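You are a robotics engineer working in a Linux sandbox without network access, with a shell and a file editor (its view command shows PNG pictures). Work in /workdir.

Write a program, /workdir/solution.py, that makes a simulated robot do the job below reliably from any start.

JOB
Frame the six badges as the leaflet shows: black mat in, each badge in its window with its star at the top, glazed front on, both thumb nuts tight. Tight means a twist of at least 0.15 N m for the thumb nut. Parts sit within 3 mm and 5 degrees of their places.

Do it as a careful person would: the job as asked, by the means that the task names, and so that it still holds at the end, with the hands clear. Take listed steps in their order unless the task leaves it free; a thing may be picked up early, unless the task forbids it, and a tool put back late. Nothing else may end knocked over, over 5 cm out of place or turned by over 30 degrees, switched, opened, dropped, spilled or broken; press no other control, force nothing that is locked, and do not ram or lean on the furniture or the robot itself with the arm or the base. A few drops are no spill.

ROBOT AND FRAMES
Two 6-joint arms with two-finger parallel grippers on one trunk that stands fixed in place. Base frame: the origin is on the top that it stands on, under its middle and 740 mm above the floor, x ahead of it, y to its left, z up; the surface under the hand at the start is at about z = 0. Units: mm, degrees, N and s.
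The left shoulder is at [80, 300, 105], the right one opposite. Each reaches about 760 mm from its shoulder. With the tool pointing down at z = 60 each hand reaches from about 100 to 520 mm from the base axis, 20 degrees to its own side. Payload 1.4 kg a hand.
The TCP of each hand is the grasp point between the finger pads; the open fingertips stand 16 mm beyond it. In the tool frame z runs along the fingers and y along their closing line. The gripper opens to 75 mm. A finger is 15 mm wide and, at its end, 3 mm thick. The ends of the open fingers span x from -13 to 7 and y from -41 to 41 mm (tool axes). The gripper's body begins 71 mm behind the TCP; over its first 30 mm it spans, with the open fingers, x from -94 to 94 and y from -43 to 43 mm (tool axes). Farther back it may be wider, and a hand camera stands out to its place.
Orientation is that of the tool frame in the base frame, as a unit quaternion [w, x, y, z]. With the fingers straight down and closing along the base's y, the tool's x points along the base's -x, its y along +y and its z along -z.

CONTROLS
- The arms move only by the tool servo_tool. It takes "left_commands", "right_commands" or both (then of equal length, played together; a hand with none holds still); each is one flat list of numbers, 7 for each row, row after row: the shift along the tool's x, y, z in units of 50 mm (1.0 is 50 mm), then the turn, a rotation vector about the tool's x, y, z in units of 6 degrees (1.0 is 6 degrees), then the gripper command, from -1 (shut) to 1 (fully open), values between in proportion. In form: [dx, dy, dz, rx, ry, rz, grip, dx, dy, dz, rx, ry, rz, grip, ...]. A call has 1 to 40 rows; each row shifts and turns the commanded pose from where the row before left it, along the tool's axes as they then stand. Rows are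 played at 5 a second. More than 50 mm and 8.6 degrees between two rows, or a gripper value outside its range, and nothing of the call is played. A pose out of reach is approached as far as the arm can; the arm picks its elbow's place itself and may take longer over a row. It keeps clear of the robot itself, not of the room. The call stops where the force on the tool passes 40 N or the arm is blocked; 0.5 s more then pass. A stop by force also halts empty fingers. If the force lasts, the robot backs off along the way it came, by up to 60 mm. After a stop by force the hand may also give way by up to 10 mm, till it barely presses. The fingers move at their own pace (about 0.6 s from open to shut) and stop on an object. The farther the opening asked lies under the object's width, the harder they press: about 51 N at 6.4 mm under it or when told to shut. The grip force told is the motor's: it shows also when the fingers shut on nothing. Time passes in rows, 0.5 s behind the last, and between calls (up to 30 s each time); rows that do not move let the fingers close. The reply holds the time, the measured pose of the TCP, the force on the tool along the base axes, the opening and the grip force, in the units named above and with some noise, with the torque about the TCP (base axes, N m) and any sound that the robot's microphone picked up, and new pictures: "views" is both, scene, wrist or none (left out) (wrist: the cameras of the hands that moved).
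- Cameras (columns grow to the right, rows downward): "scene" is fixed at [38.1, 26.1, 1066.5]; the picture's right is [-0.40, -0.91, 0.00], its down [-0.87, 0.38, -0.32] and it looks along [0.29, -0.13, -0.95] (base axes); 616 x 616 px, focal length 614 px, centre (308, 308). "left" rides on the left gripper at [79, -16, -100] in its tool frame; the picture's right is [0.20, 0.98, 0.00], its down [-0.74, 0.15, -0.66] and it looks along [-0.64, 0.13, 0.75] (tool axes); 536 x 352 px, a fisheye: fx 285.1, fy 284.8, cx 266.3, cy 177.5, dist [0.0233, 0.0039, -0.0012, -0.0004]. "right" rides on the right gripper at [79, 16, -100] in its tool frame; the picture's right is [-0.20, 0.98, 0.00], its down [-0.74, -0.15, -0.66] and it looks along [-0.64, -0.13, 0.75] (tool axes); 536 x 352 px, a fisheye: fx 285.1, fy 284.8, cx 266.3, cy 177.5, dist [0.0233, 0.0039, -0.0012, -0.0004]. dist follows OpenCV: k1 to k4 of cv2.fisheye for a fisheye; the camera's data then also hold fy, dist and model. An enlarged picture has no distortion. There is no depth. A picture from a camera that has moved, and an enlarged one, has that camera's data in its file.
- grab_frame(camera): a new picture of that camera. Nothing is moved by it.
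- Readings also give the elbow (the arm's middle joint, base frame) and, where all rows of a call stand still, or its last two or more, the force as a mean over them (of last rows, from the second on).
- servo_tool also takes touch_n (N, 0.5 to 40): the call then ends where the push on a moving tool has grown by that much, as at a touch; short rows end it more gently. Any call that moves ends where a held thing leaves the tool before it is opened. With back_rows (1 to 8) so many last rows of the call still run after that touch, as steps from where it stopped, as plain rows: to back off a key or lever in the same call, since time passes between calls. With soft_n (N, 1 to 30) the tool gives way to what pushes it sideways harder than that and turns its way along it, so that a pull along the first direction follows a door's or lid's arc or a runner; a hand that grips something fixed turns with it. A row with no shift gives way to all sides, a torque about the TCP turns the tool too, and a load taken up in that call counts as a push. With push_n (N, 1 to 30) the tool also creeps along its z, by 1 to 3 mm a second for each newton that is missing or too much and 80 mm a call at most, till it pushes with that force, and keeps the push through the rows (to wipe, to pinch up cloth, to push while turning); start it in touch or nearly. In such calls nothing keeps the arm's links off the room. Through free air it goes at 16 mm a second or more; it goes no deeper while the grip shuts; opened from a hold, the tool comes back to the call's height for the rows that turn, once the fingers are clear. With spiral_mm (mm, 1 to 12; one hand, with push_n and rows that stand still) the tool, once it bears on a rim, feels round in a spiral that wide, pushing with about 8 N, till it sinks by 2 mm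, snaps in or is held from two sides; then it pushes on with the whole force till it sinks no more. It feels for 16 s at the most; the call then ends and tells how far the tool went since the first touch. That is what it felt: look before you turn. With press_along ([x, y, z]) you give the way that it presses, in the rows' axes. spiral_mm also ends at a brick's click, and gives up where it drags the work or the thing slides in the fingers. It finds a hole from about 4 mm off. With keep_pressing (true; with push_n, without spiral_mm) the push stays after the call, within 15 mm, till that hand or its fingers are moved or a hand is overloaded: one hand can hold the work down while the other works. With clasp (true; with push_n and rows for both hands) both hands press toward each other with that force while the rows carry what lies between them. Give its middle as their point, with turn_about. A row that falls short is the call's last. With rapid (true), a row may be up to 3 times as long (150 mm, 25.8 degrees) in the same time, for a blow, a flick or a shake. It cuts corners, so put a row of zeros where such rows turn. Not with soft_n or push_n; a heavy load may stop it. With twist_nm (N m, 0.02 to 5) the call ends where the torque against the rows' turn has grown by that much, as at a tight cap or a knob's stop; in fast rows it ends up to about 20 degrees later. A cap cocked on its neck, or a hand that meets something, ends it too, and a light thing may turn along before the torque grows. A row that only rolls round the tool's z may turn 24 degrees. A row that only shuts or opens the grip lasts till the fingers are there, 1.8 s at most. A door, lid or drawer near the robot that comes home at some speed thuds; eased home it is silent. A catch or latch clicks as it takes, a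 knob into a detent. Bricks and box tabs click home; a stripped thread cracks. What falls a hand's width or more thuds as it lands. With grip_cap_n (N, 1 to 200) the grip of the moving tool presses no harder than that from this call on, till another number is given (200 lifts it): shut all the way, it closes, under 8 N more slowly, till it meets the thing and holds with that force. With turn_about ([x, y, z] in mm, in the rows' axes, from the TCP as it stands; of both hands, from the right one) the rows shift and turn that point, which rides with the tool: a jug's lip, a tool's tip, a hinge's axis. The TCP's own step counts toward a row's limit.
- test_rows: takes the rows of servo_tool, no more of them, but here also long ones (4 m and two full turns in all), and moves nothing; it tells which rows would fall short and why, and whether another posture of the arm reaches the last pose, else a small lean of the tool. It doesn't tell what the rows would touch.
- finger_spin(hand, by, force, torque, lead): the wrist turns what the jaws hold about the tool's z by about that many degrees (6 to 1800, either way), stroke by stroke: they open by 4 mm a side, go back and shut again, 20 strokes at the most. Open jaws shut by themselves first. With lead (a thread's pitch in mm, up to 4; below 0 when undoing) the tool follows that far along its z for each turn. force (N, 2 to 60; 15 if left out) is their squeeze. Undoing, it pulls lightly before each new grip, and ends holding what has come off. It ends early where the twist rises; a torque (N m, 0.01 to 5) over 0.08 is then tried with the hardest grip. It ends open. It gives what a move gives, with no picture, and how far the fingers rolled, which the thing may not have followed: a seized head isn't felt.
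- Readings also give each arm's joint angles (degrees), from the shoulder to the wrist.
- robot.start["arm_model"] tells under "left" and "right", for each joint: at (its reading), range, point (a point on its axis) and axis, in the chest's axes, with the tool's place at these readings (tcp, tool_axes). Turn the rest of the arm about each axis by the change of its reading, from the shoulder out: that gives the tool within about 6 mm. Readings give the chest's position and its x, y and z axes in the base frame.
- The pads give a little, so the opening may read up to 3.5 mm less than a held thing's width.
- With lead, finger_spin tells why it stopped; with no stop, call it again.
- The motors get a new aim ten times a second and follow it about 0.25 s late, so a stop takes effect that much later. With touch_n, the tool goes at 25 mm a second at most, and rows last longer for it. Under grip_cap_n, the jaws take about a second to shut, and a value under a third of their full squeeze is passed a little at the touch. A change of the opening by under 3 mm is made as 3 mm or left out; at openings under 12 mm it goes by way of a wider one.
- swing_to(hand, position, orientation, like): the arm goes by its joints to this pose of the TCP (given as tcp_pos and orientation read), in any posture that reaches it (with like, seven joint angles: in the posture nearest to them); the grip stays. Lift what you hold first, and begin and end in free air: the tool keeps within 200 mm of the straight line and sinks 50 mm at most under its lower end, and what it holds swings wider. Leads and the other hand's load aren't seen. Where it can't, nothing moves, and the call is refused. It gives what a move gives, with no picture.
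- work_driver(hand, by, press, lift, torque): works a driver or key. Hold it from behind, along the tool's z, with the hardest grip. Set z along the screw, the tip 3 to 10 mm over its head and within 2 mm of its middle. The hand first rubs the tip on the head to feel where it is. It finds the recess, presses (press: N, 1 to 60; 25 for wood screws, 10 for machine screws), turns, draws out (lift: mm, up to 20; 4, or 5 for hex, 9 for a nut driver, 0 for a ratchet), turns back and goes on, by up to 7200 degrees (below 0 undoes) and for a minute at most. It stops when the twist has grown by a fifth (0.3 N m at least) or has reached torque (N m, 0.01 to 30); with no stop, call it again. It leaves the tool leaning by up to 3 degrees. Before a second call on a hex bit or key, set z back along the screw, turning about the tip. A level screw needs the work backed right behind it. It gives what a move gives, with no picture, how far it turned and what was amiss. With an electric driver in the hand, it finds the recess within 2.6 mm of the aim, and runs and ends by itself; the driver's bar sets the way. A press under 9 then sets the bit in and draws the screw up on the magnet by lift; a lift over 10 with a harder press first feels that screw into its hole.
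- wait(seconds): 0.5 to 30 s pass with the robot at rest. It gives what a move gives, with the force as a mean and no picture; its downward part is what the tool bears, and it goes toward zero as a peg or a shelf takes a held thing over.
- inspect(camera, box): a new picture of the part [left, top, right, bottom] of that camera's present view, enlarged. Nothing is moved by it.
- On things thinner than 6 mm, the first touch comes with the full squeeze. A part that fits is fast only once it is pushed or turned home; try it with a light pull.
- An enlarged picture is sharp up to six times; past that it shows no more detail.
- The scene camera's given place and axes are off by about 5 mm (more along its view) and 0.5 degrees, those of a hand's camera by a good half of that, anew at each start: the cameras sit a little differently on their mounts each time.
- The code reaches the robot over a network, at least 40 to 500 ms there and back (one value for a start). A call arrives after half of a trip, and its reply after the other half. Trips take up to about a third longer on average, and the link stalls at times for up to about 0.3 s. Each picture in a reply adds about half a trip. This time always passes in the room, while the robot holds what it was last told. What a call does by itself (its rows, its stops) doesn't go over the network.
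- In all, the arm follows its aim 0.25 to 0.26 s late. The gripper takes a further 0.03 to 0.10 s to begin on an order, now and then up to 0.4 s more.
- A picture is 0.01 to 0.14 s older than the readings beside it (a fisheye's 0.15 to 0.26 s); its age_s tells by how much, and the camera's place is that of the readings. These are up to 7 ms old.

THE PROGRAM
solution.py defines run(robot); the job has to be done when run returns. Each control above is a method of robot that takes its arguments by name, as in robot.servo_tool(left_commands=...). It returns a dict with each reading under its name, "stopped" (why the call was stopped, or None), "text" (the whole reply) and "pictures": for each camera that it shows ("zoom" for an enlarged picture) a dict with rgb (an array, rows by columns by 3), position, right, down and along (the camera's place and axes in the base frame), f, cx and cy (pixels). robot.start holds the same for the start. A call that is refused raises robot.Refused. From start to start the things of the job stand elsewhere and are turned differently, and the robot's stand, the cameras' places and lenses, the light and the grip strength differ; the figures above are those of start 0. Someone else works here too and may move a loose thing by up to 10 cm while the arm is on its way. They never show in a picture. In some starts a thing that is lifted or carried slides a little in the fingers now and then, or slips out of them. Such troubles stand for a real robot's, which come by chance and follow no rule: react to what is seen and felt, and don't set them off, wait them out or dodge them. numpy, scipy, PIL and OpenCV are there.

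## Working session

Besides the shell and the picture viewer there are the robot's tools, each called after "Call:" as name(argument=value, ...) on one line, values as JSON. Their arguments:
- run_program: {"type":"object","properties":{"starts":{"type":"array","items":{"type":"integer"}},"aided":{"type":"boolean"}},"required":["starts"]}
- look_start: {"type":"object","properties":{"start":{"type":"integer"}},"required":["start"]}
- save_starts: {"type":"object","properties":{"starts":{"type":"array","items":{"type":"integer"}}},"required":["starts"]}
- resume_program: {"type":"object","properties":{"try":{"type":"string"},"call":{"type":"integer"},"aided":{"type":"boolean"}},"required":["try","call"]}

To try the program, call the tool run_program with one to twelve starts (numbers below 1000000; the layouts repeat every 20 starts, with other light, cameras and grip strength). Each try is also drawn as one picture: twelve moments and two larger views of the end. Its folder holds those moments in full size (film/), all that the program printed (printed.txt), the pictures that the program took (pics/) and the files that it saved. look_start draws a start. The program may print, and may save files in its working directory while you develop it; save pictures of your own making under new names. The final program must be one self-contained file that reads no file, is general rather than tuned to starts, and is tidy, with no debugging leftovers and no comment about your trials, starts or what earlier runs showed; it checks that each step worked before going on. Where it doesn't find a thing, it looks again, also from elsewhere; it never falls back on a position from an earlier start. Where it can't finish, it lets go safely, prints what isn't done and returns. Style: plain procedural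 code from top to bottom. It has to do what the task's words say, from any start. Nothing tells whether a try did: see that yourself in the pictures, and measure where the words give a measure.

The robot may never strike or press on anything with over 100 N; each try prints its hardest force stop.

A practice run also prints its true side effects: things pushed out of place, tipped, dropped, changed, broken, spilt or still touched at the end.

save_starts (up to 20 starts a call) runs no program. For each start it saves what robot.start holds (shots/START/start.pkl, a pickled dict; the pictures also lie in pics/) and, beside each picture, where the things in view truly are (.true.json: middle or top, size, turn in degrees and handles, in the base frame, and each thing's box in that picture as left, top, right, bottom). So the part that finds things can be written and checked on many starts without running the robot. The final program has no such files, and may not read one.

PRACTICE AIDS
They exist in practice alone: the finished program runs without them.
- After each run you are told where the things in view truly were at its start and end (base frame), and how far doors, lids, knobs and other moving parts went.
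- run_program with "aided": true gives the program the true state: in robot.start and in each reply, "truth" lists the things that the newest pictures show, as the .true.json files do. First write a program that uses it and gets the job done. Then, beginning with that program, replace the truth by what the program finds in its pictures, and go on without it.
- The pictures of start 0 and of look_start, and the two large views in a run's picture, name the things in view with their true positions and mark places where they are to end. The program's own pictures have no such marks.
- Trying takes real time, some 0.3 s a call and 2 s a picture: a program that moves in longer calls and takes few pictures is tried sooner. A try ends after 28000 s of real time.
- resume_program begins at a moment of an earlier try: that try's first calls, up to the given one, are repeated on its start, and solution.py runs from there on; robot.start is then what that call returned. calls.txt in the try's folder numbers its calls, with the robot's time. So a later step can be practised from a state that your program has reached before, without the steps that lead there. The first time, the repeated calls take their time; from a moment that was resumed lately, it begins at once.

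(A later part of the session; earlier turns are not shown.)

```bash
cd /workdir; cat src/e_handle.py
```

```text
# ---------------------------------------------------------------- choosing a grasp

def grasps(kind):
    """Tool poses in a thing's frame, each with a cost."""
    if kind == "mat":
        return [(tilt + abs(y) / 10, hand_pose((0, y, -6), yaw, tilt))
                for y in (0, -61, 61) for yaw in (90, -90) for tilt in range(0, 25, 2)]
    if kind == "front":
        return [(tilt + (x > 0) * 20, hand_pose((x, 0, -9), yaw, tilt))
                for x in (-75, 75) for yaw in (90, -90) for tilt in range(0, 21, 4)]
    if kind == "nut":
        return [(0, hand_pose((0, 0, -9), yaw)) for yaw in range(-180, 180, 15)]
    return [(tilt, hand_pose((0, 0, -5.7 + 0.08 * tilt), yaw, tilt))
            for yaw in range(-180, 180, 15) for tilt in range(0, 15, 2)]


def finger_room(frame, gap, name):
    """How far the fingers, opened to gap, stay from the other things, and the gripper from the trunk."""
    sides = [(7, 3, 16), (-7, 3, 16), (7, 5, 6), (-4, 5, 6), (-14.5, 5, 6), (7, 9, -9), (-26, 9, -9)]
    points = carry(frame, [(x, side * (gap / 2 + y), z) for x, y, z in sides for side in (-1, 1)])
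    body = carry(frame, block((-94, 0, 110), (-45, 45), [-90]))
    room = np.hypot(body[:, 0], body[:, 1]).min() - TRUNK_RADIUS
    for other, place in things.items():
        if other in (name, "mat"):
            continue
        x, y, _ = np.abs(carry(inverse(place), points)).T
        if other in ("box", "front"):
            aside = np.abs(np.maximum(x - 75, y - 105)) - 10
        else:
            aside = np.hypot(x, y) - (BADGE_RADIUS if other in WINDOWS else NUT_RADIUS)
        room = min(room, np.maximum(aside, 2 * (points[:, 2] - place[2, 3])).min())
    return room


def roll_of(hand, frame):
    """How far the tool in this pose is rolled from looking away from its arm's axis."""
    return wrapped(yaw_of(frame) + 180 - bearing(hand, frame[:3, 3])[0])


def turned_for(hand, place, grasp, roll=0.0):
    """The place, turned about its upright axis so that the hand in this grasp has that roll."""
    return moved(place, turn=(0, 0, roll - roll_of(hand, place @ grasp)))


def staleness(name, frame):
    """A cost for coming at a thing from a side that has been tried before."""
    return sum(3 * (abs(wrapped(yaw - yaw_of(frame))) < 20) for other, yaw in approaches if other == name)


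def choose_straddle(name):
    """A hand and an upright grasp across the disc of a badge or nut that lies askew."""
    frame, options = things[name], []
    middle = carry(frame, (0, 0, -4.5))
    tips = middle - (0, 0, min(5, (middle[2] - carry(frame, np.vstack(solids(name)))[:, 2].min()) / 2))
    hand, lean = nearest_hand(tips), np.degrees(np.arctan2(frame[1, 2], frame[0, 2]))
    for yaw in range(0, 360, 15 if tilt_of(frame) > 180 - ASKEW else 180):
        goal = hand_pose(tips, lean + yaw)
        roll = abs(roll_of(hand, goal))
        if roll < 105:
            crowding = 3 * max(0, 3 - finger_room(goal, GRIPS[kind_of(name)][0], name))
            options.append((crowding + roll / 40 + staleness(name, goal), goal))
    goal = min(options, key=lambda option: option[0])[1]
    goal[:3, :3] = tool(hand, solve_leaning(hand, raised(goal, 20), 4.0))[:3, :3]
    return hand, inverse(frame) @ moved(goal, tips - carry(goal, (0, 0, FINGERTIP)))


def choose_grasp(name, goal, any_turn):
    """The hand and the grasp that serve best both where the thing lies and at goal, or None."""
    kind = kind_of(name)
    opening, width, _ = GRIPS[kind]
    options = []
    for cost, grasp in grasps(kind):
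        start = things[name] @ grasp
        cost += 3 * max(0, 3 - finger_room(start, opening, name)) + staleness(name, start)
        for hand in arms:
            end = (turned_for(hand, goal, grasp) if any_turn else goal) @ grasp
            roll = max(abs(roll_of(hand, frame)) for frame in (start, end))
            if roll < 113 and max(bearing(hand, frame[:3, 3])[1] for frame in (start, end)) < 570:
                crowding = 3 * max(0, 3 - finger_room(end, width + 4, name))
                options.append((cost + crowding + roll / 40, hand, grasp, (start, end)))
    for _, hand, grasp, ends in sorted(options, key=lambda option: option[0]):
        if all(leeway(hand, raised(end, height)) > 4 for end in ends for height in (HOVER[kind], 0)):
            return hand, grasp
    return None


# ---------------------------------------------------------------- picking up and setting down

def look_over(hand, name, frame, margin=8):
    """A picture of a thing in this pose."""
    return look(hand, carry(frame, np.vstack(solids(name)) * (1 + margin / SIZES[kind_of(name)])))


def shape_of(name):
    """The shape by which a thing is measured as it now lies."""
    return name if name in WINDOWS and tilt_of(things[name]) > 90 else kind_of(name)


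def find_near(name, picture, spread):
    """Looks for a thing within 25 mm of its noted pose. A thing that shows no turn keeps the noted one."""
    before = things[name]
    if tilt_of(before) > 5:
        frame, share = measure([picture], shape_of(name), before, (8, 8, 6, 3, 3, 3), 6)
        if share > (0.6 if name == "nut" else 0.75):
            things[name] = frame
            return True
    top = carry(before, np.vstack(solids(name)))[:, 2].max()
    found = spot(picture, name, np.r_[before[:2, 3], top], 25, spread)
    if found and shape_of(name) in ("nut", *WINDOWS):
        things[name] = spun_like(things[name], before)
    return found


def track(name, picture, tilt=0.7):
    """Measures a thing anew near the pose in which it was last seen. Its tilt is good to about tilt."""
    frame, share = measure([picture], shape_of(name), things[name], (4, 4, 3, tilt, tilt, 2), 5)
    if share > 0.65:
        things[name] = frame
    elif not find_near(name, picture, (20, 20, 6, tilt, tilt, 6)):
        raise RuntimeError(f"the {name} is not where it was")


def check_hold(hand, picture):
    """Measures how the held thing sits in the fingers, and marks what it hides."""
    arm = arms[hand]
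    name = arm["held"]
    if not holds(hand):
        raise RuntimeError(f"the {name} is no longer in the hand")
    guess = tool(hand) @ arm["in hand"]
    frame, share = measure([picture], kind_of(name), guess, (4, 4, 3, 4, 4, 4), 4)
    if name == "nut" and tilt_of(inverse(guess) @ frame) < 6.5:  # a smaller tilt is not told from its chamfer
        frame, share = measure([picture], "nut", guess, (3, 3, 2, 0.3, 0.3, 0.1), 4)
    if share < 0.6:
        raise RuntimeError(f"the {name} has shifted in the hand")
    arm["in hand"], things[name] = inverse(tool(hand)) @ frame, frame
    cover(picture, frame, solids(name))


def holds(hand):
    arm = arms[hand]
    return arm["held"] is not None and abs(arm["gap"] - GRIPS[kind_of(arm["held"])][1]) < 5


def grip(hand, name, grasp):
    """Shuts the fingers, which centre the thing between them."""
    arm = arms[hand]
    set_gap(hand, 0, GRIPS[kind_of(name)][2])
    arm["held"], arm["in hand"] = name, inverse(tool(hand)) @ things[name]
    arm["in hand"][1, 3] = inverse(grasp)[1, 3]
    if not holds(hand):
        raise RuntimeError(f"the fingers missed the {name}")


def pick_up(hand, name, grasp):
    """Takes the thing. Gives False, with the hand empty, if it is not where it was seen."""
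    arm, kind = arms[hand], kind_of(name)
    planned = things[name]
    approaches.append((name, yaw_of(planned @ grasp)))
    set_gap(hand, GRIPS[kind][0])
    travel(hand, raised(planned @ grasp, 45))
    if not find_near(name, look_over(hand, name, planned, 25), arm["spread"]):
        search(name)
        return False
    if np.abs(difference(things[name], planned)[3:]).max() > (15 if tilt_of(planned) > ASKEW else 8):
        return False
    if tilt_of(planned) > ASKEW:
        grasp = inverse(things[name]) @ moved(planned @ grasp, difference(things[name], planned)[:3])
    rim = carry(things[name], np.vstack(solids(name)))[:, 2].max()
    above = 5 + rim - carry(things[name] @ grasp, (0, 0, FINGERTIP))[2]
    for _ in range(3):
        settle(hand, raised(things[name] @ grasp, min(above, 40)), 1.0, 2)
        track(name, look_over(hand, name, things[name]))
        goal = things[name] @ grasp
        error = difference(goal, tool(hand))
        if np.linalg.norm(error[:2]) > 12 or np.abs(error[3:]).max() > 8:
            return False
        if np.linalg.norm(error[:2]) < (1.2 if kind == "nut" else 2.0):
            break
    expect_free(sink(hand, goal[2, 3]))
    arm["taken from"] = things[name]
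    grip(hand, name, grasp)
    expect_free(sink(hand, goal[2, 3] + 14, 3))
    return True


def carry_over(hand, goal, height, within=2.0):
    """Brings the held thing to height above goal."""
    arm = arms[hand]
    target = raised(goal, height) @ inverse(arm["in hand"])
    if np.linalg.norm(difference(target, tool(hand))[:2]) > 15:
        travel(hand, raised(target, 8))
    return settle(hand, target, within, 3 if within > 1 else 6, SIZES[kind_of(arm["held"])])


def lower(hand, goal):
    """Takes the held thing straight down to goal's height, and on until it rests."""
    expect_free(sink(hand, (goal @ inverse(arms[hand]["in hand"]))[2, 3] + 1))
    for _ in range(6):
        height = tool(hand)[2, 3]
        expect_free(sink(hand, height - 2.5, 1.0))
        if height - tool(hand)[2, 3] < 1.2:
            return


def let_go(hand):
    """Opens a little and draws the fingers straight up."""
    arm = arms[hand]
    things[arm["held"]] = tool(hand) @ arm["in hand"]
    set_gap(hand, max(arm["gap"], GRIPS[kind_of(arm["held"])][1]) + 5)
    arm["held"] = None
    sink(hand, tool(hand)[2, 3] + 22, 4)


def set_down(hand, place):
    carry_over(hand, place, 12)
    lower(hand, place)
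    let_go(hand)


def spare_places(name):
    """Free places on the table before the board, where either hand can take a badge or nut."""
    others = [frame for other, frame in things.items() if other != name]
    for y in (0, 50, -50, 100, -100):
        place = pose((things["box"][0, 3] - 130 - SIZES[kind_of(name)], y, THICKNESS[kind_of(name)]))
        if all(np.linalg.norm(difference(frame, place)[:2]) > 75 for frame in others):
            yield place


def relay(name):
    """Lays a thing aside for the hand that can bring it to its place."""
    for place in spare_places(name) if kind_of(name) in ("badge", "nut") else ():
        choice = choose_grasp(name, place, True)
        if choice:
            hand, grasp = choice
            if pick_up(hand, name, grasp):
                set_down(hand, turned_for(hand, place, grasp))
            return
    del things[name]
    raise RuntimeError(f"no hand reaches the {name}")


def hand_over(giver):
    """Passes a thing that was taken upside down to the other hand, which takes it from the opposite side."""
    taker, name = OTHER[giver], arms[giver]["held"]
    hold, grasp = inverse(spun_like(arms[giver]["in hand"], np.eye(4))), hand_pose((0, 0, -8 if name == "nut" else -6), 0)
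    crosswise, back = pose(turn=(0, 0, -90 * SIDE[giver])), pose((0, 0, -36))
    approach = crosswise @ pose((0, 0, 50)) @ grasp
    meeting = max((hand_pose((250, y, 250), -90 * SIDE[giver], tilt) for y in (-25, 0, 25) for tilt in range(70, 111, 10)),
                  key=lambda place: min(leeway(giver, place @ hold @ back), leeway(taker, place @ approach)))
    travel(giver, meeting @ hold)
    set_gap(taker, GRIPS[kind_of(name)][0])
    go_over(taker, meeting @ approach)
    frame = meeting @ crosswise
    for distance in (22, 14):
        picture = look_over(taker, name, frame, 25)
        picture["pose"] = inverse(frame) @ picture["pose"]
        if not spot(picture, name, np.zeros(3), 25, (20, 20, 10, 2, 2, 6)) or tilt_of(things[name]) > 20:
            raise RuntimeError(f"the {taker} hand does not see the {name} in the other")
        things[name], frame = frame @ things[name], frame @ pose(things[name][:3, 3])
        settle(taker, frame @ pose((0, 0, distance)) @ grasp, 1.0, 3)
    expect_free(follow(taker, line(taker, tool(taker), frame @ grasp, 2)))
    arms[taker]["taken from"] = turned_for(taker, next(spare_places(name)), grasp)
    grip(taker, name, grasp)
    set_gap(giver, arms[giver]["gap"] + 14)
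    arms[giver]["held"] = None
    expect_free(follow(giver, line(giver, tool(giver), tool(giver) @ back, 6)))
    return taker


def set_upright(name):
    """Takes a badge or nut that lies askew and lays it aside, tipped so far that it comes to rest upright."""
    hand, grasp = choose_straddle(name)
    if not pick_up(hand, name, grasp):
        return
    if tilt_of(things[name]) > 125:
        hand = hand_over(hand)
    x, _, z = arms[hand]["in hand"][:3, 2]
    tips = min(spare_places(name), key=lambda place: bearing(hand, place[:3, 3])[1])[:3, 3]
    frame = hand_pose(tips, -90 * SIDE[hand], np.clip(np.degrees(np.arctan2(-x, -z)), -28, 28))
    place = frame @ arms[hand]["in hand"]
    set_down(hand, raised(place, -carry(place, np.vstack(solids(name)))[:, 2].min()))
    search(name)


def fetch(name, goal):
    """Takes the thing in a hand that can bring it to goal, and gives that hand."""
    if name not in things:
        search(name)
    for _ in range(8):
        if kind_of(name) in ("badge", "nut") and tilt_of(things[name]) > ASKEW:
            set_upright(name)
            continue
        choice = choose_grasp(name, goal, name == "nut")
        if choice is None:
            relay(name)
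        elif pick_up(choice[0], name, choice[1]):
            return choice[0]
    raise RuntimeError(f"the {name} could not be picked up")


def free_hands():
    """After a mishap: puts back what a hand still holds, and looks where a lost thing fell."""
    take_readings(robot.wait(seconds=1.0))
    for hand, arm in arms.items():
        if holds(hand):
            set_down(hand, arm["taken from"])
        lost, arm["held"] = arm["held"], None
        if arm["grip"] == -1:
            set_gap(hand, arm["gap"] + 8)
        if lost:
            place = levelled(tool(hand) @ arm["in hand"])
            things[lost] = raised(place, arm["taken from"][2, 3] - place[2, 3])
            go_over(hand, raised(tool(hand), 40))
            search(lost)
```

```bash
cd /workdir; cat src/f_steps.py src/g_run.py
```

```text
# ---------------------------------------------------------------- the leaflet's steps

def place_of(name):
    """Where a part belongs."""
    x, y = {**WINDOWS, **STUDS}.get(name, (0, 0))
    bed = {"front": 0, "nut": THICKNESS["front"]}.get(kind_of(name), -BOX_DEPTH)
    return things["box"] @ pose((x, y, bed + THICKNESS[kind_of(name)]))


def misplacement(name):
    """How far a part is from its place, along that place's axes."""
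    return difference(inverse(place_of(name)) @ things[name], np.eye(4))


def put_mat():
    hand = fetch("mat", place_of("mat"))
    for height in (HOVER["mat"] + 8, HOVER["mat"]):
        carry_over(hand, place_of("mat"), height)
        picture = look_over(hand, "box", things["box"])
        check_hold(hand, picture)
        track("box", picture)
    carry_over(hand, place_of("mat"), HOVER["mat"] - 2, 0.8)
    expect_free(sink(hand, (place_of("mat") @ inverse(arms[hand]["in hand"]))[2, 3] + 2))
    let_go(hand)
    travel(hand, raised(tool(hand), 40))
    picture = look_over(hand, "box", things["box"])
    track("box", picture)
    cover(picture, things["box"], solids("box"))
    things["mat"] = place_of("mat")
    track("mat", picture, 4)
    error = misplacement("mat")
    return abs(error[2]) < 2.5 and np.abs(error[3:5]).max() < 1.5


def track_window(name, picture):
    """Measures the badge's window anew, and moves the box's pose along with it."""
    guess = raised(place_of(name), THICKNESS["mat"] - THICKNESS["badge"])
    frame, share = measure([picture], "window", guess, (4, 4, 2, 0.3, 0.3, 0.01), 5)
    if share < 0.6:
        raise RuntimeError(f"the window for the {name} badge does not show")
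    things["box"] = moved(things["box"], difference(frame, guess)[:3])


def badge_is_in(name):
    """So near its window, a badge lies level only if it has dropped in."""
    error = misplacement(name)
    return np.linalg.norm(error[:3]) < 8 and np.linalg.norm(error[3:5]) < 2.3 and abs(error[5]) < 3


def put_badge(name):
    hand = fetch(name, place_of(name))
    carry_over(hand, place_of(name), HOVER["badge"])
    picture = look_over(hand, name, raised(place_of(name), 8), 14)
    check_hold(hand, picture)
    track_window(name, picture)
    if np.linalg.norm(carry_over(hand, place_of(name), 8, 0.7)[:2]) > 2:
        raise RuntimeError(f"the {name} badge could not be lined up with its window")
    expect_free(sink(hand, (place_of(name) @ inverse(arms[hand]["in hand"]))[2, 3] + 0.5))
    let_go(hand)
    things[name] = place_of(name)
    track(name, look_over(hand, name, things[name]), 5)
    return badge_is_in(name)


def look_from_above():
    """A picture of the box in which all six windows show between the fingers."""
    set_gap("left", 75)
    travel("left", hand_pose(carry(things["box"], (-8, 62, 100)), yaw_of(things["box"]) - 90))
    return look_over("left", "box", things["box"])


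def survey_badges():
    """Measures all badges against the box and sets anew any that has shifted."""
    track("box", look_from_above())
    for name in WINDOWS:
        picture = look_over("left", name, place_of(name), 14)
        if not spot(picture, name, place_of(name)[:3, 3], 12, (4, 4, 3, 5, 5, 6)) or not badge_is_in(name):
            put_badge(name)
            return False
        seats[name] = inverse(things["box"]) @ things[name]
    return True


def track_display(picture):
    """Measures the box anew by the badges, which still show when the front hides its rails."""
    frame, share = measure([picture], "display", things["box"], (4, 4, 3, 1, 1, 2), 5)
    if share < 0.5:
        raise RuntimeError("the badges do not show through the glass")
    things["box"] = frame


def watch_front(hand):
    """How far the held front is from its place."""
    picture = look_over(hand, "box", things["box"])
    check_hold(hand, picture)
    track_display(picture)
    return misplacement("front")


def front_is_on():
    """Looks from above whether the front lies flush on the box."""
    picture = look_from_above()
    frame, share = measure([picture], "front", place_of("front"), (4, 4, 4, 2, 2, 2), 5)
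    if share < 0.65 or not has_right_inside(picture, "front", frame):
        return False
    things["front"] = frame
    cover(picture, frame, solids("front"))
    track_display(picture)
    error = misplacement("front")
    return np.abs(error[:3]).max() < 2.5 and np.abs(error[3:]).max() < 1.5


def put_front():
    if "front" in things and np.linalg.norm(misplacement("front")[:2]) < 15 and front_is_on():
        return True
    hand = fetch("front", place_of("front"))
    carry_over(hand, place_of("front"), HOVER["front"] + 4)
    watch_front(hand)
    for x, y in NUDGES:
        carry_over(hand, place_of("front") @ pose((x, y, 0)), STUD_HEIGHT + 3.5, 0.6)
        tips = tool(hand)[2, 3] - watch_front(hand)[2] + STUD_HEIGHT
        expect_free(sink(hand, tips - 7, 1.5))
        error = watch_front(hand)
        if error[2] + STUD_Y * abs(np.radians(error[3])) < STUD_HEIGHT - 2.5:
            lower(hand, place_of("front"))
            let_go(hand)
            return front_is_on()
        expect_free(sink(hand, tips + 5))
    raise RuntimeError("the front does not go onto the studs")


def track_closed_box(hand):
    """Measures the box anew by the front that lies on it."""
    picture = look_over(hand, "front", place_of("front"), 4)
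    frame, share = measure([picture], "front", place_of("front"), (4, 4, 3, 1, 1, 2), 5)
    if share < 0.65:
        raise RuntimeError("the box is not where it was")
    things["front"], things["box"] = frame, frame @ pose((0, 0, -THICKNESS["front"]))


def watch_nut(hand, name):
    """How far the held nut is from its seat on the stud of that name."""
    track_closed_box(hand)
    check_hold(hand, look_over(hand, "nut", tool(hand) @ arms[hand]["in hand"], 12))
    return difference(things["nut"], place_of(name))[:3]


def stroke(hand):
    """Turns the gripped nut clockwise and opens. Gives the angle at which it was tight, or None."""
    start = tool(hand)
    turns = np.linspace(0, -STROKE_ROLL - roll_of(hand, start), 31)[1:]
    reply = follow(hand, [solve_leaning(hand, moved(start, (0, 0, PITCH * turn / 360), (0, 0, turn))) for turn in turns],
                   twist_nm=TWIST)
    set_gap(hand, 44)
    if reply["stopped"] and "torque" in reply["stopped"]:
        return abs(wrapped(yaw_of(start) - yaw_of(tool(hand))))
    return expect_free(reply)


def find_stud(hand, name):
    """How far the stud, seen from under the held nut, stands from the middle of its hole in the front."""
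    track_closed_box(hand)
    picture = look_over(hand, "nut", raised(tool(hand) @ arms[hand]["in hand"], -5), 14)
    check_hold(hand, picture)
    guess = things["box"] @ pose((*STUDS[name], STUD_HEIGHT))
    frame, share = fit([picture], "stud", guess, (2, 2, 0.05, 0.1, 0.1, 0.1), 2.5)
    if share < 0.6:
        raise RuntimeError(f"the stud for the {name} does not show")
    return difference(frame, guess)[:3]


def start_nut(name):
    """Lines a loose nut up just over the stud's tip and lets it settle on. Pushed on, it would jolt the badges."""
    hand = fetch("nut", place_of(name))
    arm = arms[hand]
    carry_over(hand, turned_for(hand, place_of(name), inverse(arm["in hand"]), STROKE_ROLL), HOVER["nut"])
    offset = find_stud(hand, name)
    for attempt in range(8):
        goal = turned_for(hand, moved(place_of(name), offset), inverse(arm["in hand"]), STROKE_ROLL)
        carry_over(hand, goal, 10.8, 0.4)
        error = watch_nut(hand, name) - offset
        if np.linalg.norm(error[:2]) < 0.5 + 0.04 * attempt and error[2] < 11.8 + 0.1 * attempt:
            return let_go(hand)
    raise RuntimeError(f"the {name} could not be lined up with its stud")


def look_at_stud(hand, name):
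    """Brings the open fingers over the stud, rolled back for a stroke. Notes the nut on it, if there is one."""
    if abs(arms[hand]["gap"] - 44) > 3:
        set_gap(hand, 44)
    grasp = hand_pose((0, 0, 12), 0)
    travel(hand, turned_for(hand, place_of(name), grasp, STROKE_ROLL) @ grasp)
    track_closed_box(hand)
    guess = raised(place_of(name), 3)
    frame, share = fit([look_over(hand, name, guess, 12)], "nut", guess, (1, 1, 4, 0.3, 0.3, 0.1), 4)
    things.pop(name, None)
    if share > 0.45 and np.linalg.norm(difference(frame, guess)[:2]) < 3:
        things[name] = frame
        things.pop("nut", None)
    return name in things


def put_nut(name):
    """Runs a nut down its stud, until two strokes in a row end on the full twist."""
    hand, was_tight = nearest_hand(place_of(name)[:3, 3]), False
    if not look_at_stud(hand, name):
        start_nut(name)
    grasp = hand_pose((0, 0, -8), 0)
    for _ in range(16):
        if not look_at_stud(hand, name):
            raise RuntimeError(f"the {name} is not on its stud")
        settle(hand, turned_for(hand, things[name], grasp, STROKE_ROLL) @ grasp, 1.5, 3)
        set_gap(hand, 0, 40)
        if abs(arms[hand]["gap"] - GRIPS["nut"][1]) > 4:
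            raise RuntimeError(f"the fingers missed the {name}")
        angle = stroke(hand)
        if was_tight and angle is not None and angle < 60:
            return misplacement(name)[2] < 2.5
        was_tight = angle is not None
    return False


# ---------------------------------------------------------------- the job

def get_ready():
    for hand in arms:
        park(hand)
        feel_friction(hand)
        park(hand)
    search("box")
    things["box"] = pose(np.r_[things["box"][:2, 3], BOX_TOP], (0, 0, yaw_of(things["box"])))
    for hand in arms:
        calibrate(hand)
    return True


def find_box_again(closed):
    """Looks whether the box has been moved, and takes along what is noted as being on it."""
    before, name = things["box"], "front" if closed else "box"
    on_it = {other: inverse(before) @ frame for other, frame in things.items()
             if np.all(np.abs(carry(inverse(before), frame[:3, 3])[:2]) < FRAME_OUTER)}
    centre = things[name][:3, 3]
    if look_for(nearest_hand(centre), name, centre, 120):
        box = things[name] @ inverse(on_it[name])
        things.update({other: box @ frame for other, frame in on_it.items()})


def persist(step, *arguments):
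    """Tries a step until it has worked, clearing up after each mishap."""
    for attempt in range(8):
        try:
            if attempt:
                free_hands()
            if attempt and step is not get_ready:
                find_box_again(step is put_nut)
            if step(*arguments):
                return True
        except (RuntimeError, robot.Refused) as trouble:
            print(f"Trouble: {trouble}.")
    return False


def withdraw():
    """Lets go of anything still held and takes both hands clear of the work."""
    for action, arguments in 2 * [(free_hands, ()), (park, ("left",)), (park, ("right",))]:
        try:
            if not all(arm["parked"] and not arm["held"] for arm in arms.values()):
                action(*arguments)
        except (RuntimeError, robot.Refused) as trouble:
            print(f"Trouble: {trouble}.")


def run(the_robot):
    global robot
    robot = the_robot
    for hand in SIDE:
        set_up_arm(hand)
    steps = [("measuring the arms", get_ready), ("the mat", put_mat),
             *((f"the {name} badge", put_badge, name) for name in WINDOWS),
             ("checking the badges", survey_badges), ("the glazed front", put_front),
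             *((f"the {name}", put_nut, name) for name in STUDS)]
    while steps and persist(*steps[0][1:]):
        del steps[0]
    withdraw()
    print("Not done: " + ", ".join(step[0] for step in steps) + "." if steps else "The badges are framed.")
```

```bash
cd /workdir; cat dev/hooks.py dev/x2.py dev/x8.py dev/off.py dev/t38.py dev/lg.sh dev/ed.py dev/show.py
```

```text
# ======== development hooks ========
import pickle as _pk, time as _time, os as _os, copy as _copy, types as _types, traceback as _tb
from PIL import Image as _Image
np.set_printoptions(linewidth=220, suppress=True, precision=2)
_D = dict(n=0, calls=0, t0=_time.time(), clock=0, log=open('log.txt', 'w'), depth=0)
def six(T): return np.r_[T[:3, 3], difference(T, levelled(T))[3:5], yaw_of(T)]
def say(*a): print(f"[{_D['calls']:3d} {_D['clock']:4.0f}s]", *a, file=_D['log'], flush=True)
def _wrap_robot(real):
    w = _types.SimpleNamespace(start=real.start, Refused=real.Refused)
    def mk(name):
        def f(**k):
            _D['calls'] += 1
            r = getattr(real, name)(**k)
            _D['clock'] = r.get('clock', _D['clock'])
            if name != 'inspect': _D['last'] = r
            odd = [l for l in r['text'].split('\n') if l.strip() and not l.startswith(('left_', 'right_', 'chest', 'clock', 'head')) and 'joints allow' not in l]
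            if name not in ('inspect', 'grab_frame') and odd:
                say('!!', name, {a: b for a, b in k.items() if 'commands' not in a}, '|', ' / '.join(odd)[:260], 'gaps', r.get('left_finger_gap'), r.get('right_finger_gap'))
            return r
        return f
    for n in ('servo_tool', 'inspect', 'grab_frame', 'wait', 'finger_spin', 'test_rows', 'swing_to'): setattr(w, n, mk(n))
    return w
_look = look
def look(camera, points):
    p = _look(camera, points); _D['n'] += 1; p['id'] = _D['n']
    _Image.fromarray(p['rgb']).save(f"p{_D['n']:03d}.png")
    meta = {k: v for k, v in p.items() if k not in ('rgb', 'colour', 'free')}
    meta.update(cam=camera, things=dict(things), seats=dict(seats), arm=dict(arms[camera]) if camera in arms else None, tool=tool(camera) if camera in arms else None)
    _pk.dump(meta, open(f"p{_D['n']:03d}.pkl", 'wb')); return p
_fit = fit
def fit(pictures, shape, guess, spread, reach, *a, **k):
    T, q = _fit(pictures, shape, guess, spread, reach, *a, **k)
    with open('fits.pkl', 'ab') as f: _pk.dump(dict(ids=[p['id'] for p in pictures], shape=shape, guess=guess, spread=spread, reach=reach, T=T, q=q, free=[np.packbits(p['free'] > .5) for p in pictures] if q > .4 or reach < 12 and shape not in ('ring', 'nut') else None), f)
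    if shape != 'ring' and not (shape == 'nut' and spread[5] == 15 and q < .75) and (q > .4 or reach < 12 and shape != 'nut') and not (shape == 'badge' and reach < 1): say('  fit', [p['id'] for p in pictures], shape, six(T), 'd', difference(T, guess), f'q {q:.2f}')
    return T, q
def _trace(name):
    f = globals().get(name)
    if f is None: return
    def g(*a, **k):
        short = lambda v: six(v) if isinstance(v, np.ndarray) and v.shape == (4, 4) else '..' if isinstance(v, (list, dict)) or callable(v) else v
        if name in _BEFORE: say('>', name, *map(short, a))
        try: r = f(*a, **k)
        except RuntimeError as e:
            if not hasattr(e, 'told'): e.told = 1; say('XX', name, e)
            raise
        if name == 'spot': say('  spot', a[0]['id'], a[1], r, six(things[a[1]]) if r else '')
        elif name in _AFTER: say(' ', name, *map(short, a), '->', *(map(short, r) if isinstance(r, tuple) else [short(r)]))
        return r
    g.tag = name; globals()[name] = g
_BEFORE = ['start_nut', 'find_box_again', 'survey_badges', 'search', 'calibrate', 'pick_up', 'put_mat', 'put_badge', 'put_front', 'put_nut', 'relay', 'set_down', 'lower', 'unwind']
_AFTER = ['settle', 'adjust', 'choose_grasp', 'misplacement', 'spot']
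for _n in set(_BEFORE + _AFTER): _trace(_n)
_follow = follow
def follow(hand, path, **k):
    r = _follow(hand, path, **k); e = np.linalg.norm(difference(tool(hand, path[-1]), tool(hand))[:3])
    if e > 12: say('  LAG', hand, round(e), path[-1] - arms[hand]['joints'], 'at', arms[hand]['joints'])
    return r
def force(hand): return np.array(_D['last'][hand + '_ft_force'])
_sink = sink
def sink(hand, height, *a, **k):
    s = tool(hand); r = _sink(hand, height, *a, **k)
    say('  sink', hand, f'{s[2,3]:.1f}->{height:.1f}', 'err', difference(tool(hand), raised(s, height - s[2, 3])), 'F', force(hand)); return r
_set_gap = set_gap
def set_gap(hand, gap, *a, **k):
    r = _set_gap(hand, gap, *a, **k); say('  gap', hand, gap, '->', arms[hand]['gap'], r[hand + '_gripper_force']); return r
def checkpoint(tag):
    _pk.dump(dict(arms=arms, things=things, seats=seats, start={k: v for k, v in robot.start.items() if k != 'truth'}, calls=_D['calls']), open(f'state_{tag}.pkl', 'wb')); say('== checkpoint', tag, 'real', round(_time.time() - _D['t0']))
def restore(real, tag):
    "after resume_program: takes the state of the try named in /workdir/tmp/resume.txt"
    global robot
    st = _pk.load(open(f"/workdir/runs/{open('/workdir/tmp/resume.txt').read().strip()}/state_{tag}.pkl", 'rb'))
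    robot = _wrap_robot(real); robot.start = st['start']; arms.update(st['arms']); [a.setdefault('friction', FRICTION) for a in arms.values()]; things.update(st["things"]); seats.update(st.get("seats", {})); _D['calls'] = st['calls']
    take_readings(robot.wait(seconds=0.5))
def begin(real):
    global robot
    robot = _wrap_robot(real)
    for h in SIDE: set_up_arm(h)
_run, _persist = run, persist
def persist(step, *a):
    r = _persist(step, *a); tag = (a[0] if a else getattr(step,'tag',step.__name__)).replace(' ', '_'); say('STEP', tag, r); checkpoint(tag); return r
_stroke = stroke
def stroke(hand):
    r = _stroke(hand); say('  stroke', hand, r); return r
_watch_nut = watch_nut
def watch_nut(hand, name):
    r = _watch_nut(hand, name); say('  watch_nut', r, 'F', force(hand)); return r
_find_stud = find_stud
def find_stud(hand, name):
    r = _find_stud(hand, name); say('  find_stud', r); return r
_search = search
def search(name):
    try: return _search(name)
    except RuntimeError as e:
        if 'nowhere' in str(e): checkpoint('lost'); raise KeyError(str(e))
        raise
_free_hands = free_hands
def free_hands():
    _D['mishaps'] = _D.get('mishaps', 0) + 1; checkpoint(f"mishap{_D['mishaps']}"); return _free_hands()
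def run(real):
    try: _run(_wrap_robot(real))
    except Exception: print(_tb.format_exc()[-600:])
# stress test: the whole flow with induced drops; nuts only started
def truth(*words):
    r = robot.grab_frame(camera='scene')
    t = r.get('truth', []); t = t.get('things', t) if isinstance(t, dict) else t
    for t in t:
        if any(w in t['name'] for w in words): say('TRUTH', t['name'], t['centre'], 'yaw', t['yaw'], 'tilt', t['tilt'])
for _n in ['hand_over', 'set_upright']:
    _BEFORE.append(_n); _trace(_n)
_rng = np.random.default_rng(int(_os.getcwd().split('start')[-1]))
_plan = {'mat': int(_rng.random() < .6), 'front': int(_rng.random() < .75), 'nut': 2}
for _n in _rng.choice(list(WINDOWS), 2, replace=False): _plan[_n] = 1
_carry_over = carry_over
def carry_over(hand, goal, height, within=2.0):
    name = arms[hand]['held']
    if not _plan.get(name) or height == 12 or _D.get('off'): return _carry_over(hand, goal, height, within)
    _plan[name] -= 1; share = _rng.uniform(.15, 1.35); tilt = 0
    if share > 1: _carry_over(hand, goal @ pose((*_rng.uniform(-7, 7, 2), 0), (0, 0, _rng.uniform(-5, 5))), height)
    else:
        start, end = tool(hand), raised(goal, height) @ inverse(arms[hand]['in hand'])
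        mid = moved(start, difference(end, start)[:3] * share, (0, 0, share * wrapped(yaw_of(end) - yaw_of(start))))
        mid = raised(mid, CLEAR_HEIGHT + underhang(hand, mid) - mid[2, 3])
        if kind_of(name) in ('badge', 'nut') and _rng.random() < .5:
            for tilt in (_rng.uniform(45, 80), 55, 45, 30, 0):
                trial = hand_pose(np.r_[mid[:2, 3], 75 + max(0, tilt - 50) * 1.8], bearing(hand, mid[:3, 3])[0], tilt)
                if solve(hand, trial, 6) is not None: mid = trial; break
        travel(hand, mid)
    set_gap(hand, arms[hand]['gap'] + 10); set_gap(hand, 0, 25)
    say('DROP', name, f'share {share:.2f} tilt {tilt:.0f} at', tool(hand)[:3, 3]); _D['dropped'] = name
    raise RuntimeError('induced drop')
_free_hands = free_hands
def free_hands():
    _D['mishaps'] = _D.get('mishaps', 0) + 1; checkpoint(f"mishap{_D['mishaps']}"); _free_hands()
    if 'dropped' in _D: truth(_D.pop('dropped'))
_search = search
def search(name):
    try: return _search(name)
    except RuntimeError as e:
        if 'nowhere' in str(e): checkpoint('lost'); raise KeyError(str(e))
        raise
_persist = persist
def persist(step, *a):
    r = _persist(step, *a); tag = (a[0] if a else getattr(step,'tag',step.__name__)).replace(' ', '_'); say('STEP', tag, r); checkpoint(tag); return r
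def put_nut(name):
    hand = nearest_hand(place_of(name)[:3, 3])
    if name == 'right nut' and 'second' not in _D: _D['second'] = 1; _plan['nut'] = 1
    if not look_at_stud(hand, name): start_nut(name)
    if not look_at_stud(hand, name): raise RuntimeError('not on its stud')
    return True
_run = run
def run(real):
    try: _run(_wrap_robot(real))
    except Exception: print(_tb.format_exc()[-600:])
"offline helpers: loads the program's parts"
import sys,os,glob,pickle,types,json,time
import numpy as np, cv2
from PIL import Image
np.set_printoptions(linewidth=200,suppress=True,precision=2)
M=types.ModuleType('M')
for f in sorted(glob.glob('/workdir/src/[a-z]_*.py')): exec(compile(open(f).read(),f,'exec'),M.__dict__)
globals().update({k:v for k,v in M.__dict__.items() if not k.startswith('__') and k!='robot'})
def fake(start):
    M.robot=types.SimpleNamespace(start=pickle.load(open(f'/workdir/shots/{start%20}/start.pkl','rb')))
    for h in('left','right'): M.set_up_arm(h)
def oldlog(run):
    "pictures of the early experiments"
    out={}; fake(int(run.split('start')[1]))
    for e in pickle.load(open(run+'/log.pkl','rb')):
        p=dict(e['pic']); p['rgb']=np.array(Image.open(f"{run}/{e['name']}.png").convert('RGB'))
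        if 'dist' in p: continue
        p['pose']=camera_pose(p); p['free']=np.pad(np.ones(np.array(p['rgb'].shape[:2])-8,np.float32),4)
        p['colour']=cv2.GaussianBlur(p['rgb'].astype(np.float32),(0,0),.7); p['cam']=h=e['cam']
        if h!='scene':
            p['gap']=e['read'][h+'_finger_gap']; p['tool']=p['pose']@inverse(arms[h]['mount']); cover(p,p['tool'],gripper_solids(p['gap']))
            p['joints']=unchain(h,p['tool'],np.array(e['read'][h+'_joint angles'])[JOINTS])
        out[e['name']]=p
    return out
def draw(p,items=(),scale=1,mask=True,label=None):
    im=cv2.resize(p['rgb'],None,fx=scale,fy=scale,interpolation=cv2.INTER_CUBIC)
    if mask:
        m=cv2.resize(p['free'],None,fx=scale,fy=scale,interpolation=cv2.INTER_NEAREST).astype(np.uint8)
        im[cv2.morphologyEx(m,cv2.MORPH_GRADIENT,np.ones((2,2),np.uint8))>0]=(0,255,255)
    for it in items:
        shape,T=it[:2]; col=it[2] if len(it)>2 else (0,255,0)
        e=outline(shape,carry(inverse(T),p['pose'][:3,3])); u,d=project(p,carry(T,e[:,:3]))
        for a in (u+.5)*scale-.5:
            if np.abs(a).max()<1e4: cv2.circle(im,(int(round(a[0])),int(round(a[1]))),1,col,-1)
    if label: cv2.putText(im,label,(4,16),0,.5,(0,0,0),3); cv2.putText(im,label,(4,16),0,.5,(255,255,255),1)
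    return im
def sheet(ims,cols=3,out='/workdir/tmp/a.png',width=1620):
    w=max(i.shape[1] for i in ims); h=max(i.shape[0] for i in ims); rows=(len(ims)+cols-1)//cols
    m=np.zeros((h*rows,w*cols,3),np.uint8)
    for k,i in enumerate(ims): m[(k//cols)*h:(k//cols)*h+i.shape[0],(k%cols)*w:(k%cols)*w+i.shape[1]]=i
    if m.shape[1]>width: m=cv2.resize(m,None,fx=width/m.shape[1],fy=width/m.shape[1],interpolation=cv2.INTER_AREA)
    Image.fromarray(m).save(out)
def six(T): return np.r_[T[:3,3],difference(T,levelled(T))[3:5],yaw_of(T)]
def bundle(views,shape,model,x0,reach=1.0):
    "views: (picture, pose); model(x, eye) -> edges. Fits the shape's parameters with all poses free."
    x=np.array(x0,float); Ts=[T for _,T in views]
    for it in range(4):
        A=[];b=[];res=[]
        for i,(p,_) in enumerate(views):
            T=Ts[i]; eye=carry(inverse(T),p['pose'][:3,3]); e=model(x,eye)
            pl,n,sh,c=find_edges(p,marking(p['colour'],shape),carry(T,e[:,:3]),e[:,3:]@T[:3,:3].T,reach if it<2 else reach/2); ok=sh&(c>.1)
            f=lambda d,x:((project(p,carry(moved(T,d[:3],d[3:]),model(x,eye)[ok,:3]))[0]-pl[ok])*n[ok]).sum(1)
            d=least_squares(lambda d:np.r_[f(d,x),d*.05],np.zeros(6),loss='cauchy',f_scale=.4).x; r=f(d,x); w=1/np.sqrt(1+(r/.4)**2)
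            Jd=np.array([(f(d+k*1e-3,x)-r)/1e-3 for k in np.eye(6)]).T*w[:,None]; Jx=np.array([(f(d,x+k*1e-3)-r)/1e-3 for k in np.eye(len(x))]).T*w[:,None]
            Jx=Jx-Jd@np.linalg.solve(Jd.T@Jd+.0025*np.eye(6),Jd.T@Jx); A.append(Jx); b.append(r*w); res.append(r); Ts[i]=moved(T,d[:3],d[3:])
        A=np.vstack(A); b=np.concatenate(b); H=A.T@A+1e-2*np.eye(len(x)); x=x-np.linalg.solve(H,A.T@b)
        print(x,'+-',np.sqrt(np.diag(np.linalg.inv(H)))*.5,'med res',np.median(np.abs(np.concatenate(res))).round(3))
    return x,Ts
def rundir(r):
    r=str(r); return r if os.path.isdir(r) else sorted(glob.glob(f'/workdir/runs/{r}*' if '_' not in r else '/workdir/runs/'+r.replace('_','_start') if 'start' not in r else '/workdir/runs/'+r))[-1]
def pic(r,i):
    d=rundir(r); p=pickle.load(open(f'{d}/p{i:03d}.pkl','rb')); p['rgb']=np.array(Image.open(f'{d}/p{i:03d}.png').convert('RGB'))
    p['free']=np.pad(np.ones(np.array(p['rgb'].shape[:2])-8,np.float32),4); p['colour']=cv2.GaussianBlur(p['rgb'].astype(np.float32),(0,0),.7)
    seats.update(p.get('seats',{}))
    if p['arm']: cover(p,p['tool'],gripper_solids(p['arm']['gap']))
    return p
def fits(r):
    out=[]
    with open(rundir(r)+'/fits.pkl','rb') as f:
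        while True:
            try: out.append(pickle.load(f))
            except EOFError: return out
def fitpics(r,F):
    P=[pic(r,i) for i in F['ids']]
    for p,m in zip(P,F['free'] or []): p['free']=np.unpackbits(m).reshape(p['free'].shape).astype(np.float32)
    return P
from off import *
import re
cases=[]
for d in sorted(glob.glob('/workdir/runs/034_start*')+glob.glob('/workdir/runs/02[78]_start*')):
    L=open(d+'/log.txt').read().split('\n'); last=0
    for k,l in enumerate(L):
        if '> hand_over' in l:
            for l2 in L[k+1:k+40]:
                if 'XX' in l2 or ' 0 -> ' in l2: break
                m=re.search(r'spot (\d+) nut (\w+)',l2)
                if m: cases.append((d,int(m[1]),m[2]))
if __name__=='__main__':
    print(len(cases)); ims=[]
    for d,i,ok in [c for c in cases if '034' in c[0]][::2][:15]:
        p=pic(d,i); ims.append(draw(p,label=f'{d[-2:]} {i} {p["cam"]} {ok}')[100:436,100:436].copy()); cv2.putText(ims[-1],f'{d[-2:]} {i} {ok}',(4,16),0,.6,(255,0,0),2)
    sheet(ims,5)
#!/bin/bash
# lg.sh RUN_START FROM_PATTERN [N]: brief log
sed -n "/$2/,\$p" /workdir/runs/$1/log.txt | grep -vE ' gap | sink |  fit |  settle |grip .*None|> lower|misplacement|> look_again' | cut -c1-150 | head -${3:-40}
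def sub(p, old, new, count=1):
    s=open(p).read(); assert old in s, (p, old); open(p,'w').write(s.replace(old,new,count))
def between(p, a, b, new):
    s=open(p).read(); i=s.index(a); j=s.index(b,i) if b else len(s); open(p,'w').write(s[:i]+new+s[j:])
A,B,C,D,H,F,G=['/workdir/src/'+n+'.py' for n in 'a_base b_motion c_vision d_find e_handle f_steps g_run'.split()]
"show.py COLS RUN ids... [RUN ids...]: pictures with their last fits"
from off import *
ims=[]
for a in sys.argv[2:]:
    if '_' in a: r=a; FF=fits(r); continue
    for i in (range(int(a.split('-')[0]),int(a.split('-')[1])+1) if '-' in a else [int(a)]):
        p=pic(r,i); F=[f for f in FF if i in f['ids'] and f['shape']!='ring' and f['free'] is not None]
        if F: p=fitpics(r,F[-1])[F[-1]['ids'].index(i)]
        ims.append(draw(p,[(f['shape'],f['T'],(0,255,0) if f['q']>.55 else (255,0,0)) for f in F],label=f"{r} #{i} {p['cam']} "+' '.join(f"{f['shape']} {f['q']:.2f}" for f in F[:3])))
sheet(ims,int(sys.argv[1]))
```

```bash
cd /workdir; for s in 85 90 94; do echo == $s; grep -nE "TRUTH nut|TRUTH.*nut|DROP nut|spot [0-9]+ nut True|> hand_over|> set_upright|XX|> relay|> set_down" runs/034_start$s/log.txt | cut -c1-150 | head -36; done
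```

```text
== 85
66:[ 67  160s] XX put_mat induced drop
162:[143  318s] > relay yellow
172:[153  347s] > set_down right [193.05   0.     8.     0.     0.    -8.27]
215:[193  436s] XX put_badge induced drop
271:[245  545s] > relay purple
281:[254  571s] > set_down right [191.51   0.     8.     0.     0.    96.97]
323:[292  659s] XX put_badge induced drop
336:[301  673s] > set_upright blue
349:[310  695s] XX pick_up the fingers missed the blue
362:[319  713s] > set_upright blue
371:[329  736s] > hand_over right
379:[342  773s] > set_down left [191.76  99.47  10.04   0.     5.35 -24.8 ]
457:[397  889s] XX put_front induced drop
512:[437  972s]   spot 104 nut True [301.34 380.91  12.54  -0.01   0.2    1.11]
515:[440  976s]   spot 105 nut True [291.15 371.55  16.57  -0.37   0.94  -0.45]
520:[443  981s]   spot 106 nut True [286.46 370.37  24.55   1.05   0.14  -0.05]
529:[453 1006s] DROP nut share 1.32 tilt 0 at [345.8  265.71  87.81]
530:[453 1006s] XX start_nut induced drop
538:[459 1017s]   spot 108 nut True [371.7  320.73   8.91 179.14   2.98   0.94]
539:[460 1017s] TRUTH thumb nut [373.0, 324.0, 16.0] yaw -74.0 tilt 180
540:[460 1017s] TRUTH thumb nut [292.0, 455.0, 16.0] yaw -90.0 tilt 0
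547:[466 1035s] > set_upright nut
562:[476 1057s] > hand_over left
565:[480 1072s]   spot 115 nut True [ 8.17  9.45 -7.39  0.62  0.74 -1.93]
568:[482 1078s]   spot 116 nut True [-3.52 -0.82  5.73  2.9   0.45  3.13]
572:[487 1091s] > set_down right [201.49 -99.85  14.66   0.     3.26  92.97]
586:[500 1122s]   spot 117 nut True [ 202.75 -101.15    5.53    0.06    0.47   -0.25]
591:[504 1134s]   spot 118 nut True [ 206.51 -101.8    18.1     0.27    0.54    1.2 ]
605:[515 1162s] DROP nut share 0.20 tilt 55 at [228.06 -15.88  95.61]
606:[515 1162s] XX start_nut induced drop
614:[523 1188s]   spot 122 nut True [301.55 460.99  13.34  -0.31   0.13   0.83]
617:[526 1193s]   spot 123 nut True [286.49 452.74  18.59  -0.48   1.1   -0.16]
618:[527 1193s] TRUTH thumb nut [106.0, -142.0, 11.0] yaw 58.0 tilt 90
619:[527 1193s] TRUTH thumb nut [292.0, 455.0, 16.0] yaw -90.0 tilt 0
630:[536 1216s]   spot 127 nut True [283.52 450.77  26.2    1.28   0.2    0.99]
718:[622 1413s]   spot 162 nut True [ 101.7  -147.47    7.1    -7.4   -91.33   54.17]
== 90
61:[ 64  143s] XX put_mat induced drop
221:[144  308s] XX put_badge induced drop
256:[154  327s] > set_upright yellow
267:[166  354s] > set_down right [ 187.12 -103.09    8.65   -0.     -1.66  -15.01]
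394:[272  584s] XX put_badge induced drop
595:[378  794s] XX put_front induced drop
663:[428  908s]   spot 111 nut True [295.13 327.27  17.63  -0.15   0.74  -0.87]
668:[431  912s]   spot 112 nut True [296.25 327.58  22.92   0.72   0.3   -0.11]
678:[443  936s] DROP nut share 0.48 tilt 0 at [316.42 231.87  86.93]
679:[443  936s] XX start_nut induced drop
685:[449  945s]   spot 115 nut True [320.97 235.89  17.18  -0.08   0.37  -0.32]
686:[450  945s] TRUTH thumb nut [292.0, 225.0, 16.0] yaw -90.0 tilt 0
687:[450  945s] TRUTH thumb nut [318.0, 216.0, 16.0] yaw -51.0 tilt 0
698:[459  966s]   spot 119 nut True [321.17 235.12  22.93  -0.01  -0.42  -0.44]
708:[470  987s] DROP nut share 0.22 tilt 0 at [323.59 209.86  85.72]
709:[470  987s] XX start_nut induced drop
715:[476  995s]   spot 122 nut True [327.25 210.97  16.16   0.14   0.97  -0.5 ]
716:[477  995s] TRUTH thumb nut [292.0, 225.0, 16.0] yaw -90.0 tilt 0
717:[477  995s] TRUTH thumb nut [324.0, 191.0, 16.0] yaw -27.0 tilt 0
728:[486 1015s]   spot 126 nut True [326.05 209.42  23.09  -0.22  -0.38   0.15]
763:[520 1083s]   spot 140 nut True [284.3  250.1   41.74   0.76  -0.1   -8.51]
765:[520 1083s] > relay nut
770:[523 1090s]   spot 141 nut True [292.07 244.79  24.21   0.83  -0.11   0.02]
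778:[530 1104s] > set_down left [197.82   0.    14.     0.     0.   -94.43]
791:[541 1132s]   spot 144 nut True [195.83   6.35   4.18 178.73 -11.47  -3.68]
792:[541 1132s] > set_upright nut
811:[555 1159s] > hand_over right
816:[559 1173s]   spot 149 nut True [ -5.61   0.26 -11.59  43.3  -76.67  42.24]
817:[559 1173s] XX hand_over the left hand does not see the nut in the other
819:[560 1180s] > set_down right [196.36   5.33   4.12 174.65 -35.24 -11.42]
834:[578 1230s] > set_upright nut
850:[589 1251s] > hand_over right
855:[593 1267s] XX hand_over the left hand does not see the nut in the other
857:[594 1274s] > set_down right [195.82   5.76   3.63 176.18 -35.88 -11.51]
871:[610 1323s] > set_upright nut
890:[624 1349s] > hand_over right
== 94
59:[ 62  138s] XX put_mat induced drop
142:[136  288s] XX put_badge induced drop
155:[146  307s] > set_upright yellow
167:[158  335s] > hand_over right
175:[170  366s] > set_down left [189.01  98.81   8.46  -0.     1.18  72.82]
210:[202  432s] > relay red
220:[212  457s] > set_down right [190.82   0.     8.     0.     0.    87.96]
312:[301  645s] XX put_badge induced drop
426:[393  822s]   spot 96 nut True [298.95 282.13  14.31  -0.03   0.18  -0.58]
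430:[396  826s]   spot 97 nut True [276.68 268.51  14.85  -0.23   1.44  -0.32]
435:[399  831s]   spot 98 nut True [275.4  268.33  22.23   0.61   0.07  -0.22]
444:[410  856s] DROP nut share 1.12 tilt 0 at [340.6  163.74  86.57]
445:[410  856s] XX start_nut induced drop
455:[416  867s]   spot 100 nut True [353.38 218.7   13.1   -0.05   1.29  -0.09]
456:[417  867s] TRUTH thumb nut [361.0, 220.0, 16.0] yaw -22.0 tilt 180
457:[417  867s] TRUTH thumb nut [292.0, 355.0, 16.0] yaw -90.0 tilt 0
477:[429  894s]   spot 105 nut True [ 444.75  196.72    3.69 -179.95    1.07   -0.34]
478:[429  894s] > set_upright nut
490:[440  916s] > hand_over left
493:[444  930s]   spot 109 nut True [ 4.3   6.19 -3.86  2.67  1.64  0.74]
496:[447  938s]   spot 110 nut True [ 4.64 -0.26 -6.58  1.75  1.9  -0.24]
500:[452  950s] > set_down right [ 200.5  -100.01   14.35    0.      1.69   90.43]
515:[466  980s]   spot 111 nut True [ 202.8  -106.22   -2.61 -176.96    0.4    -0.15]
516:[466  980s] > set_upright nut
530:[477 1003s] > hand_over right
534:[481 1018s] XX hand_over the left hand does not see the nut in the other
536:[482 1025s] > set_down right [ 200.34 -105.26    1.3  -169.49    1.84   -1.04]
550:[497 1067s] > set_upright nut
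567:[512 1101s] > hand_over right
570:[516 1115s] XX hand_over the left hand does not see the nut in the other
572:[517 1122s] > set_down right [ 201.08 -103.8     0.76 -165.3    -6.53    2.03]
587:[533 1165s] > set_upright nut
600:[545 1193s] > hand_over right
603:[549 1207s] XX hand_over the left hand does not see the nut in the other
605:[550 1214s] > set_down right [ 202.1  -103.97    1.01 -167.47   -1.73    0.22]
619:[565 1256s] > set_upright nut
```

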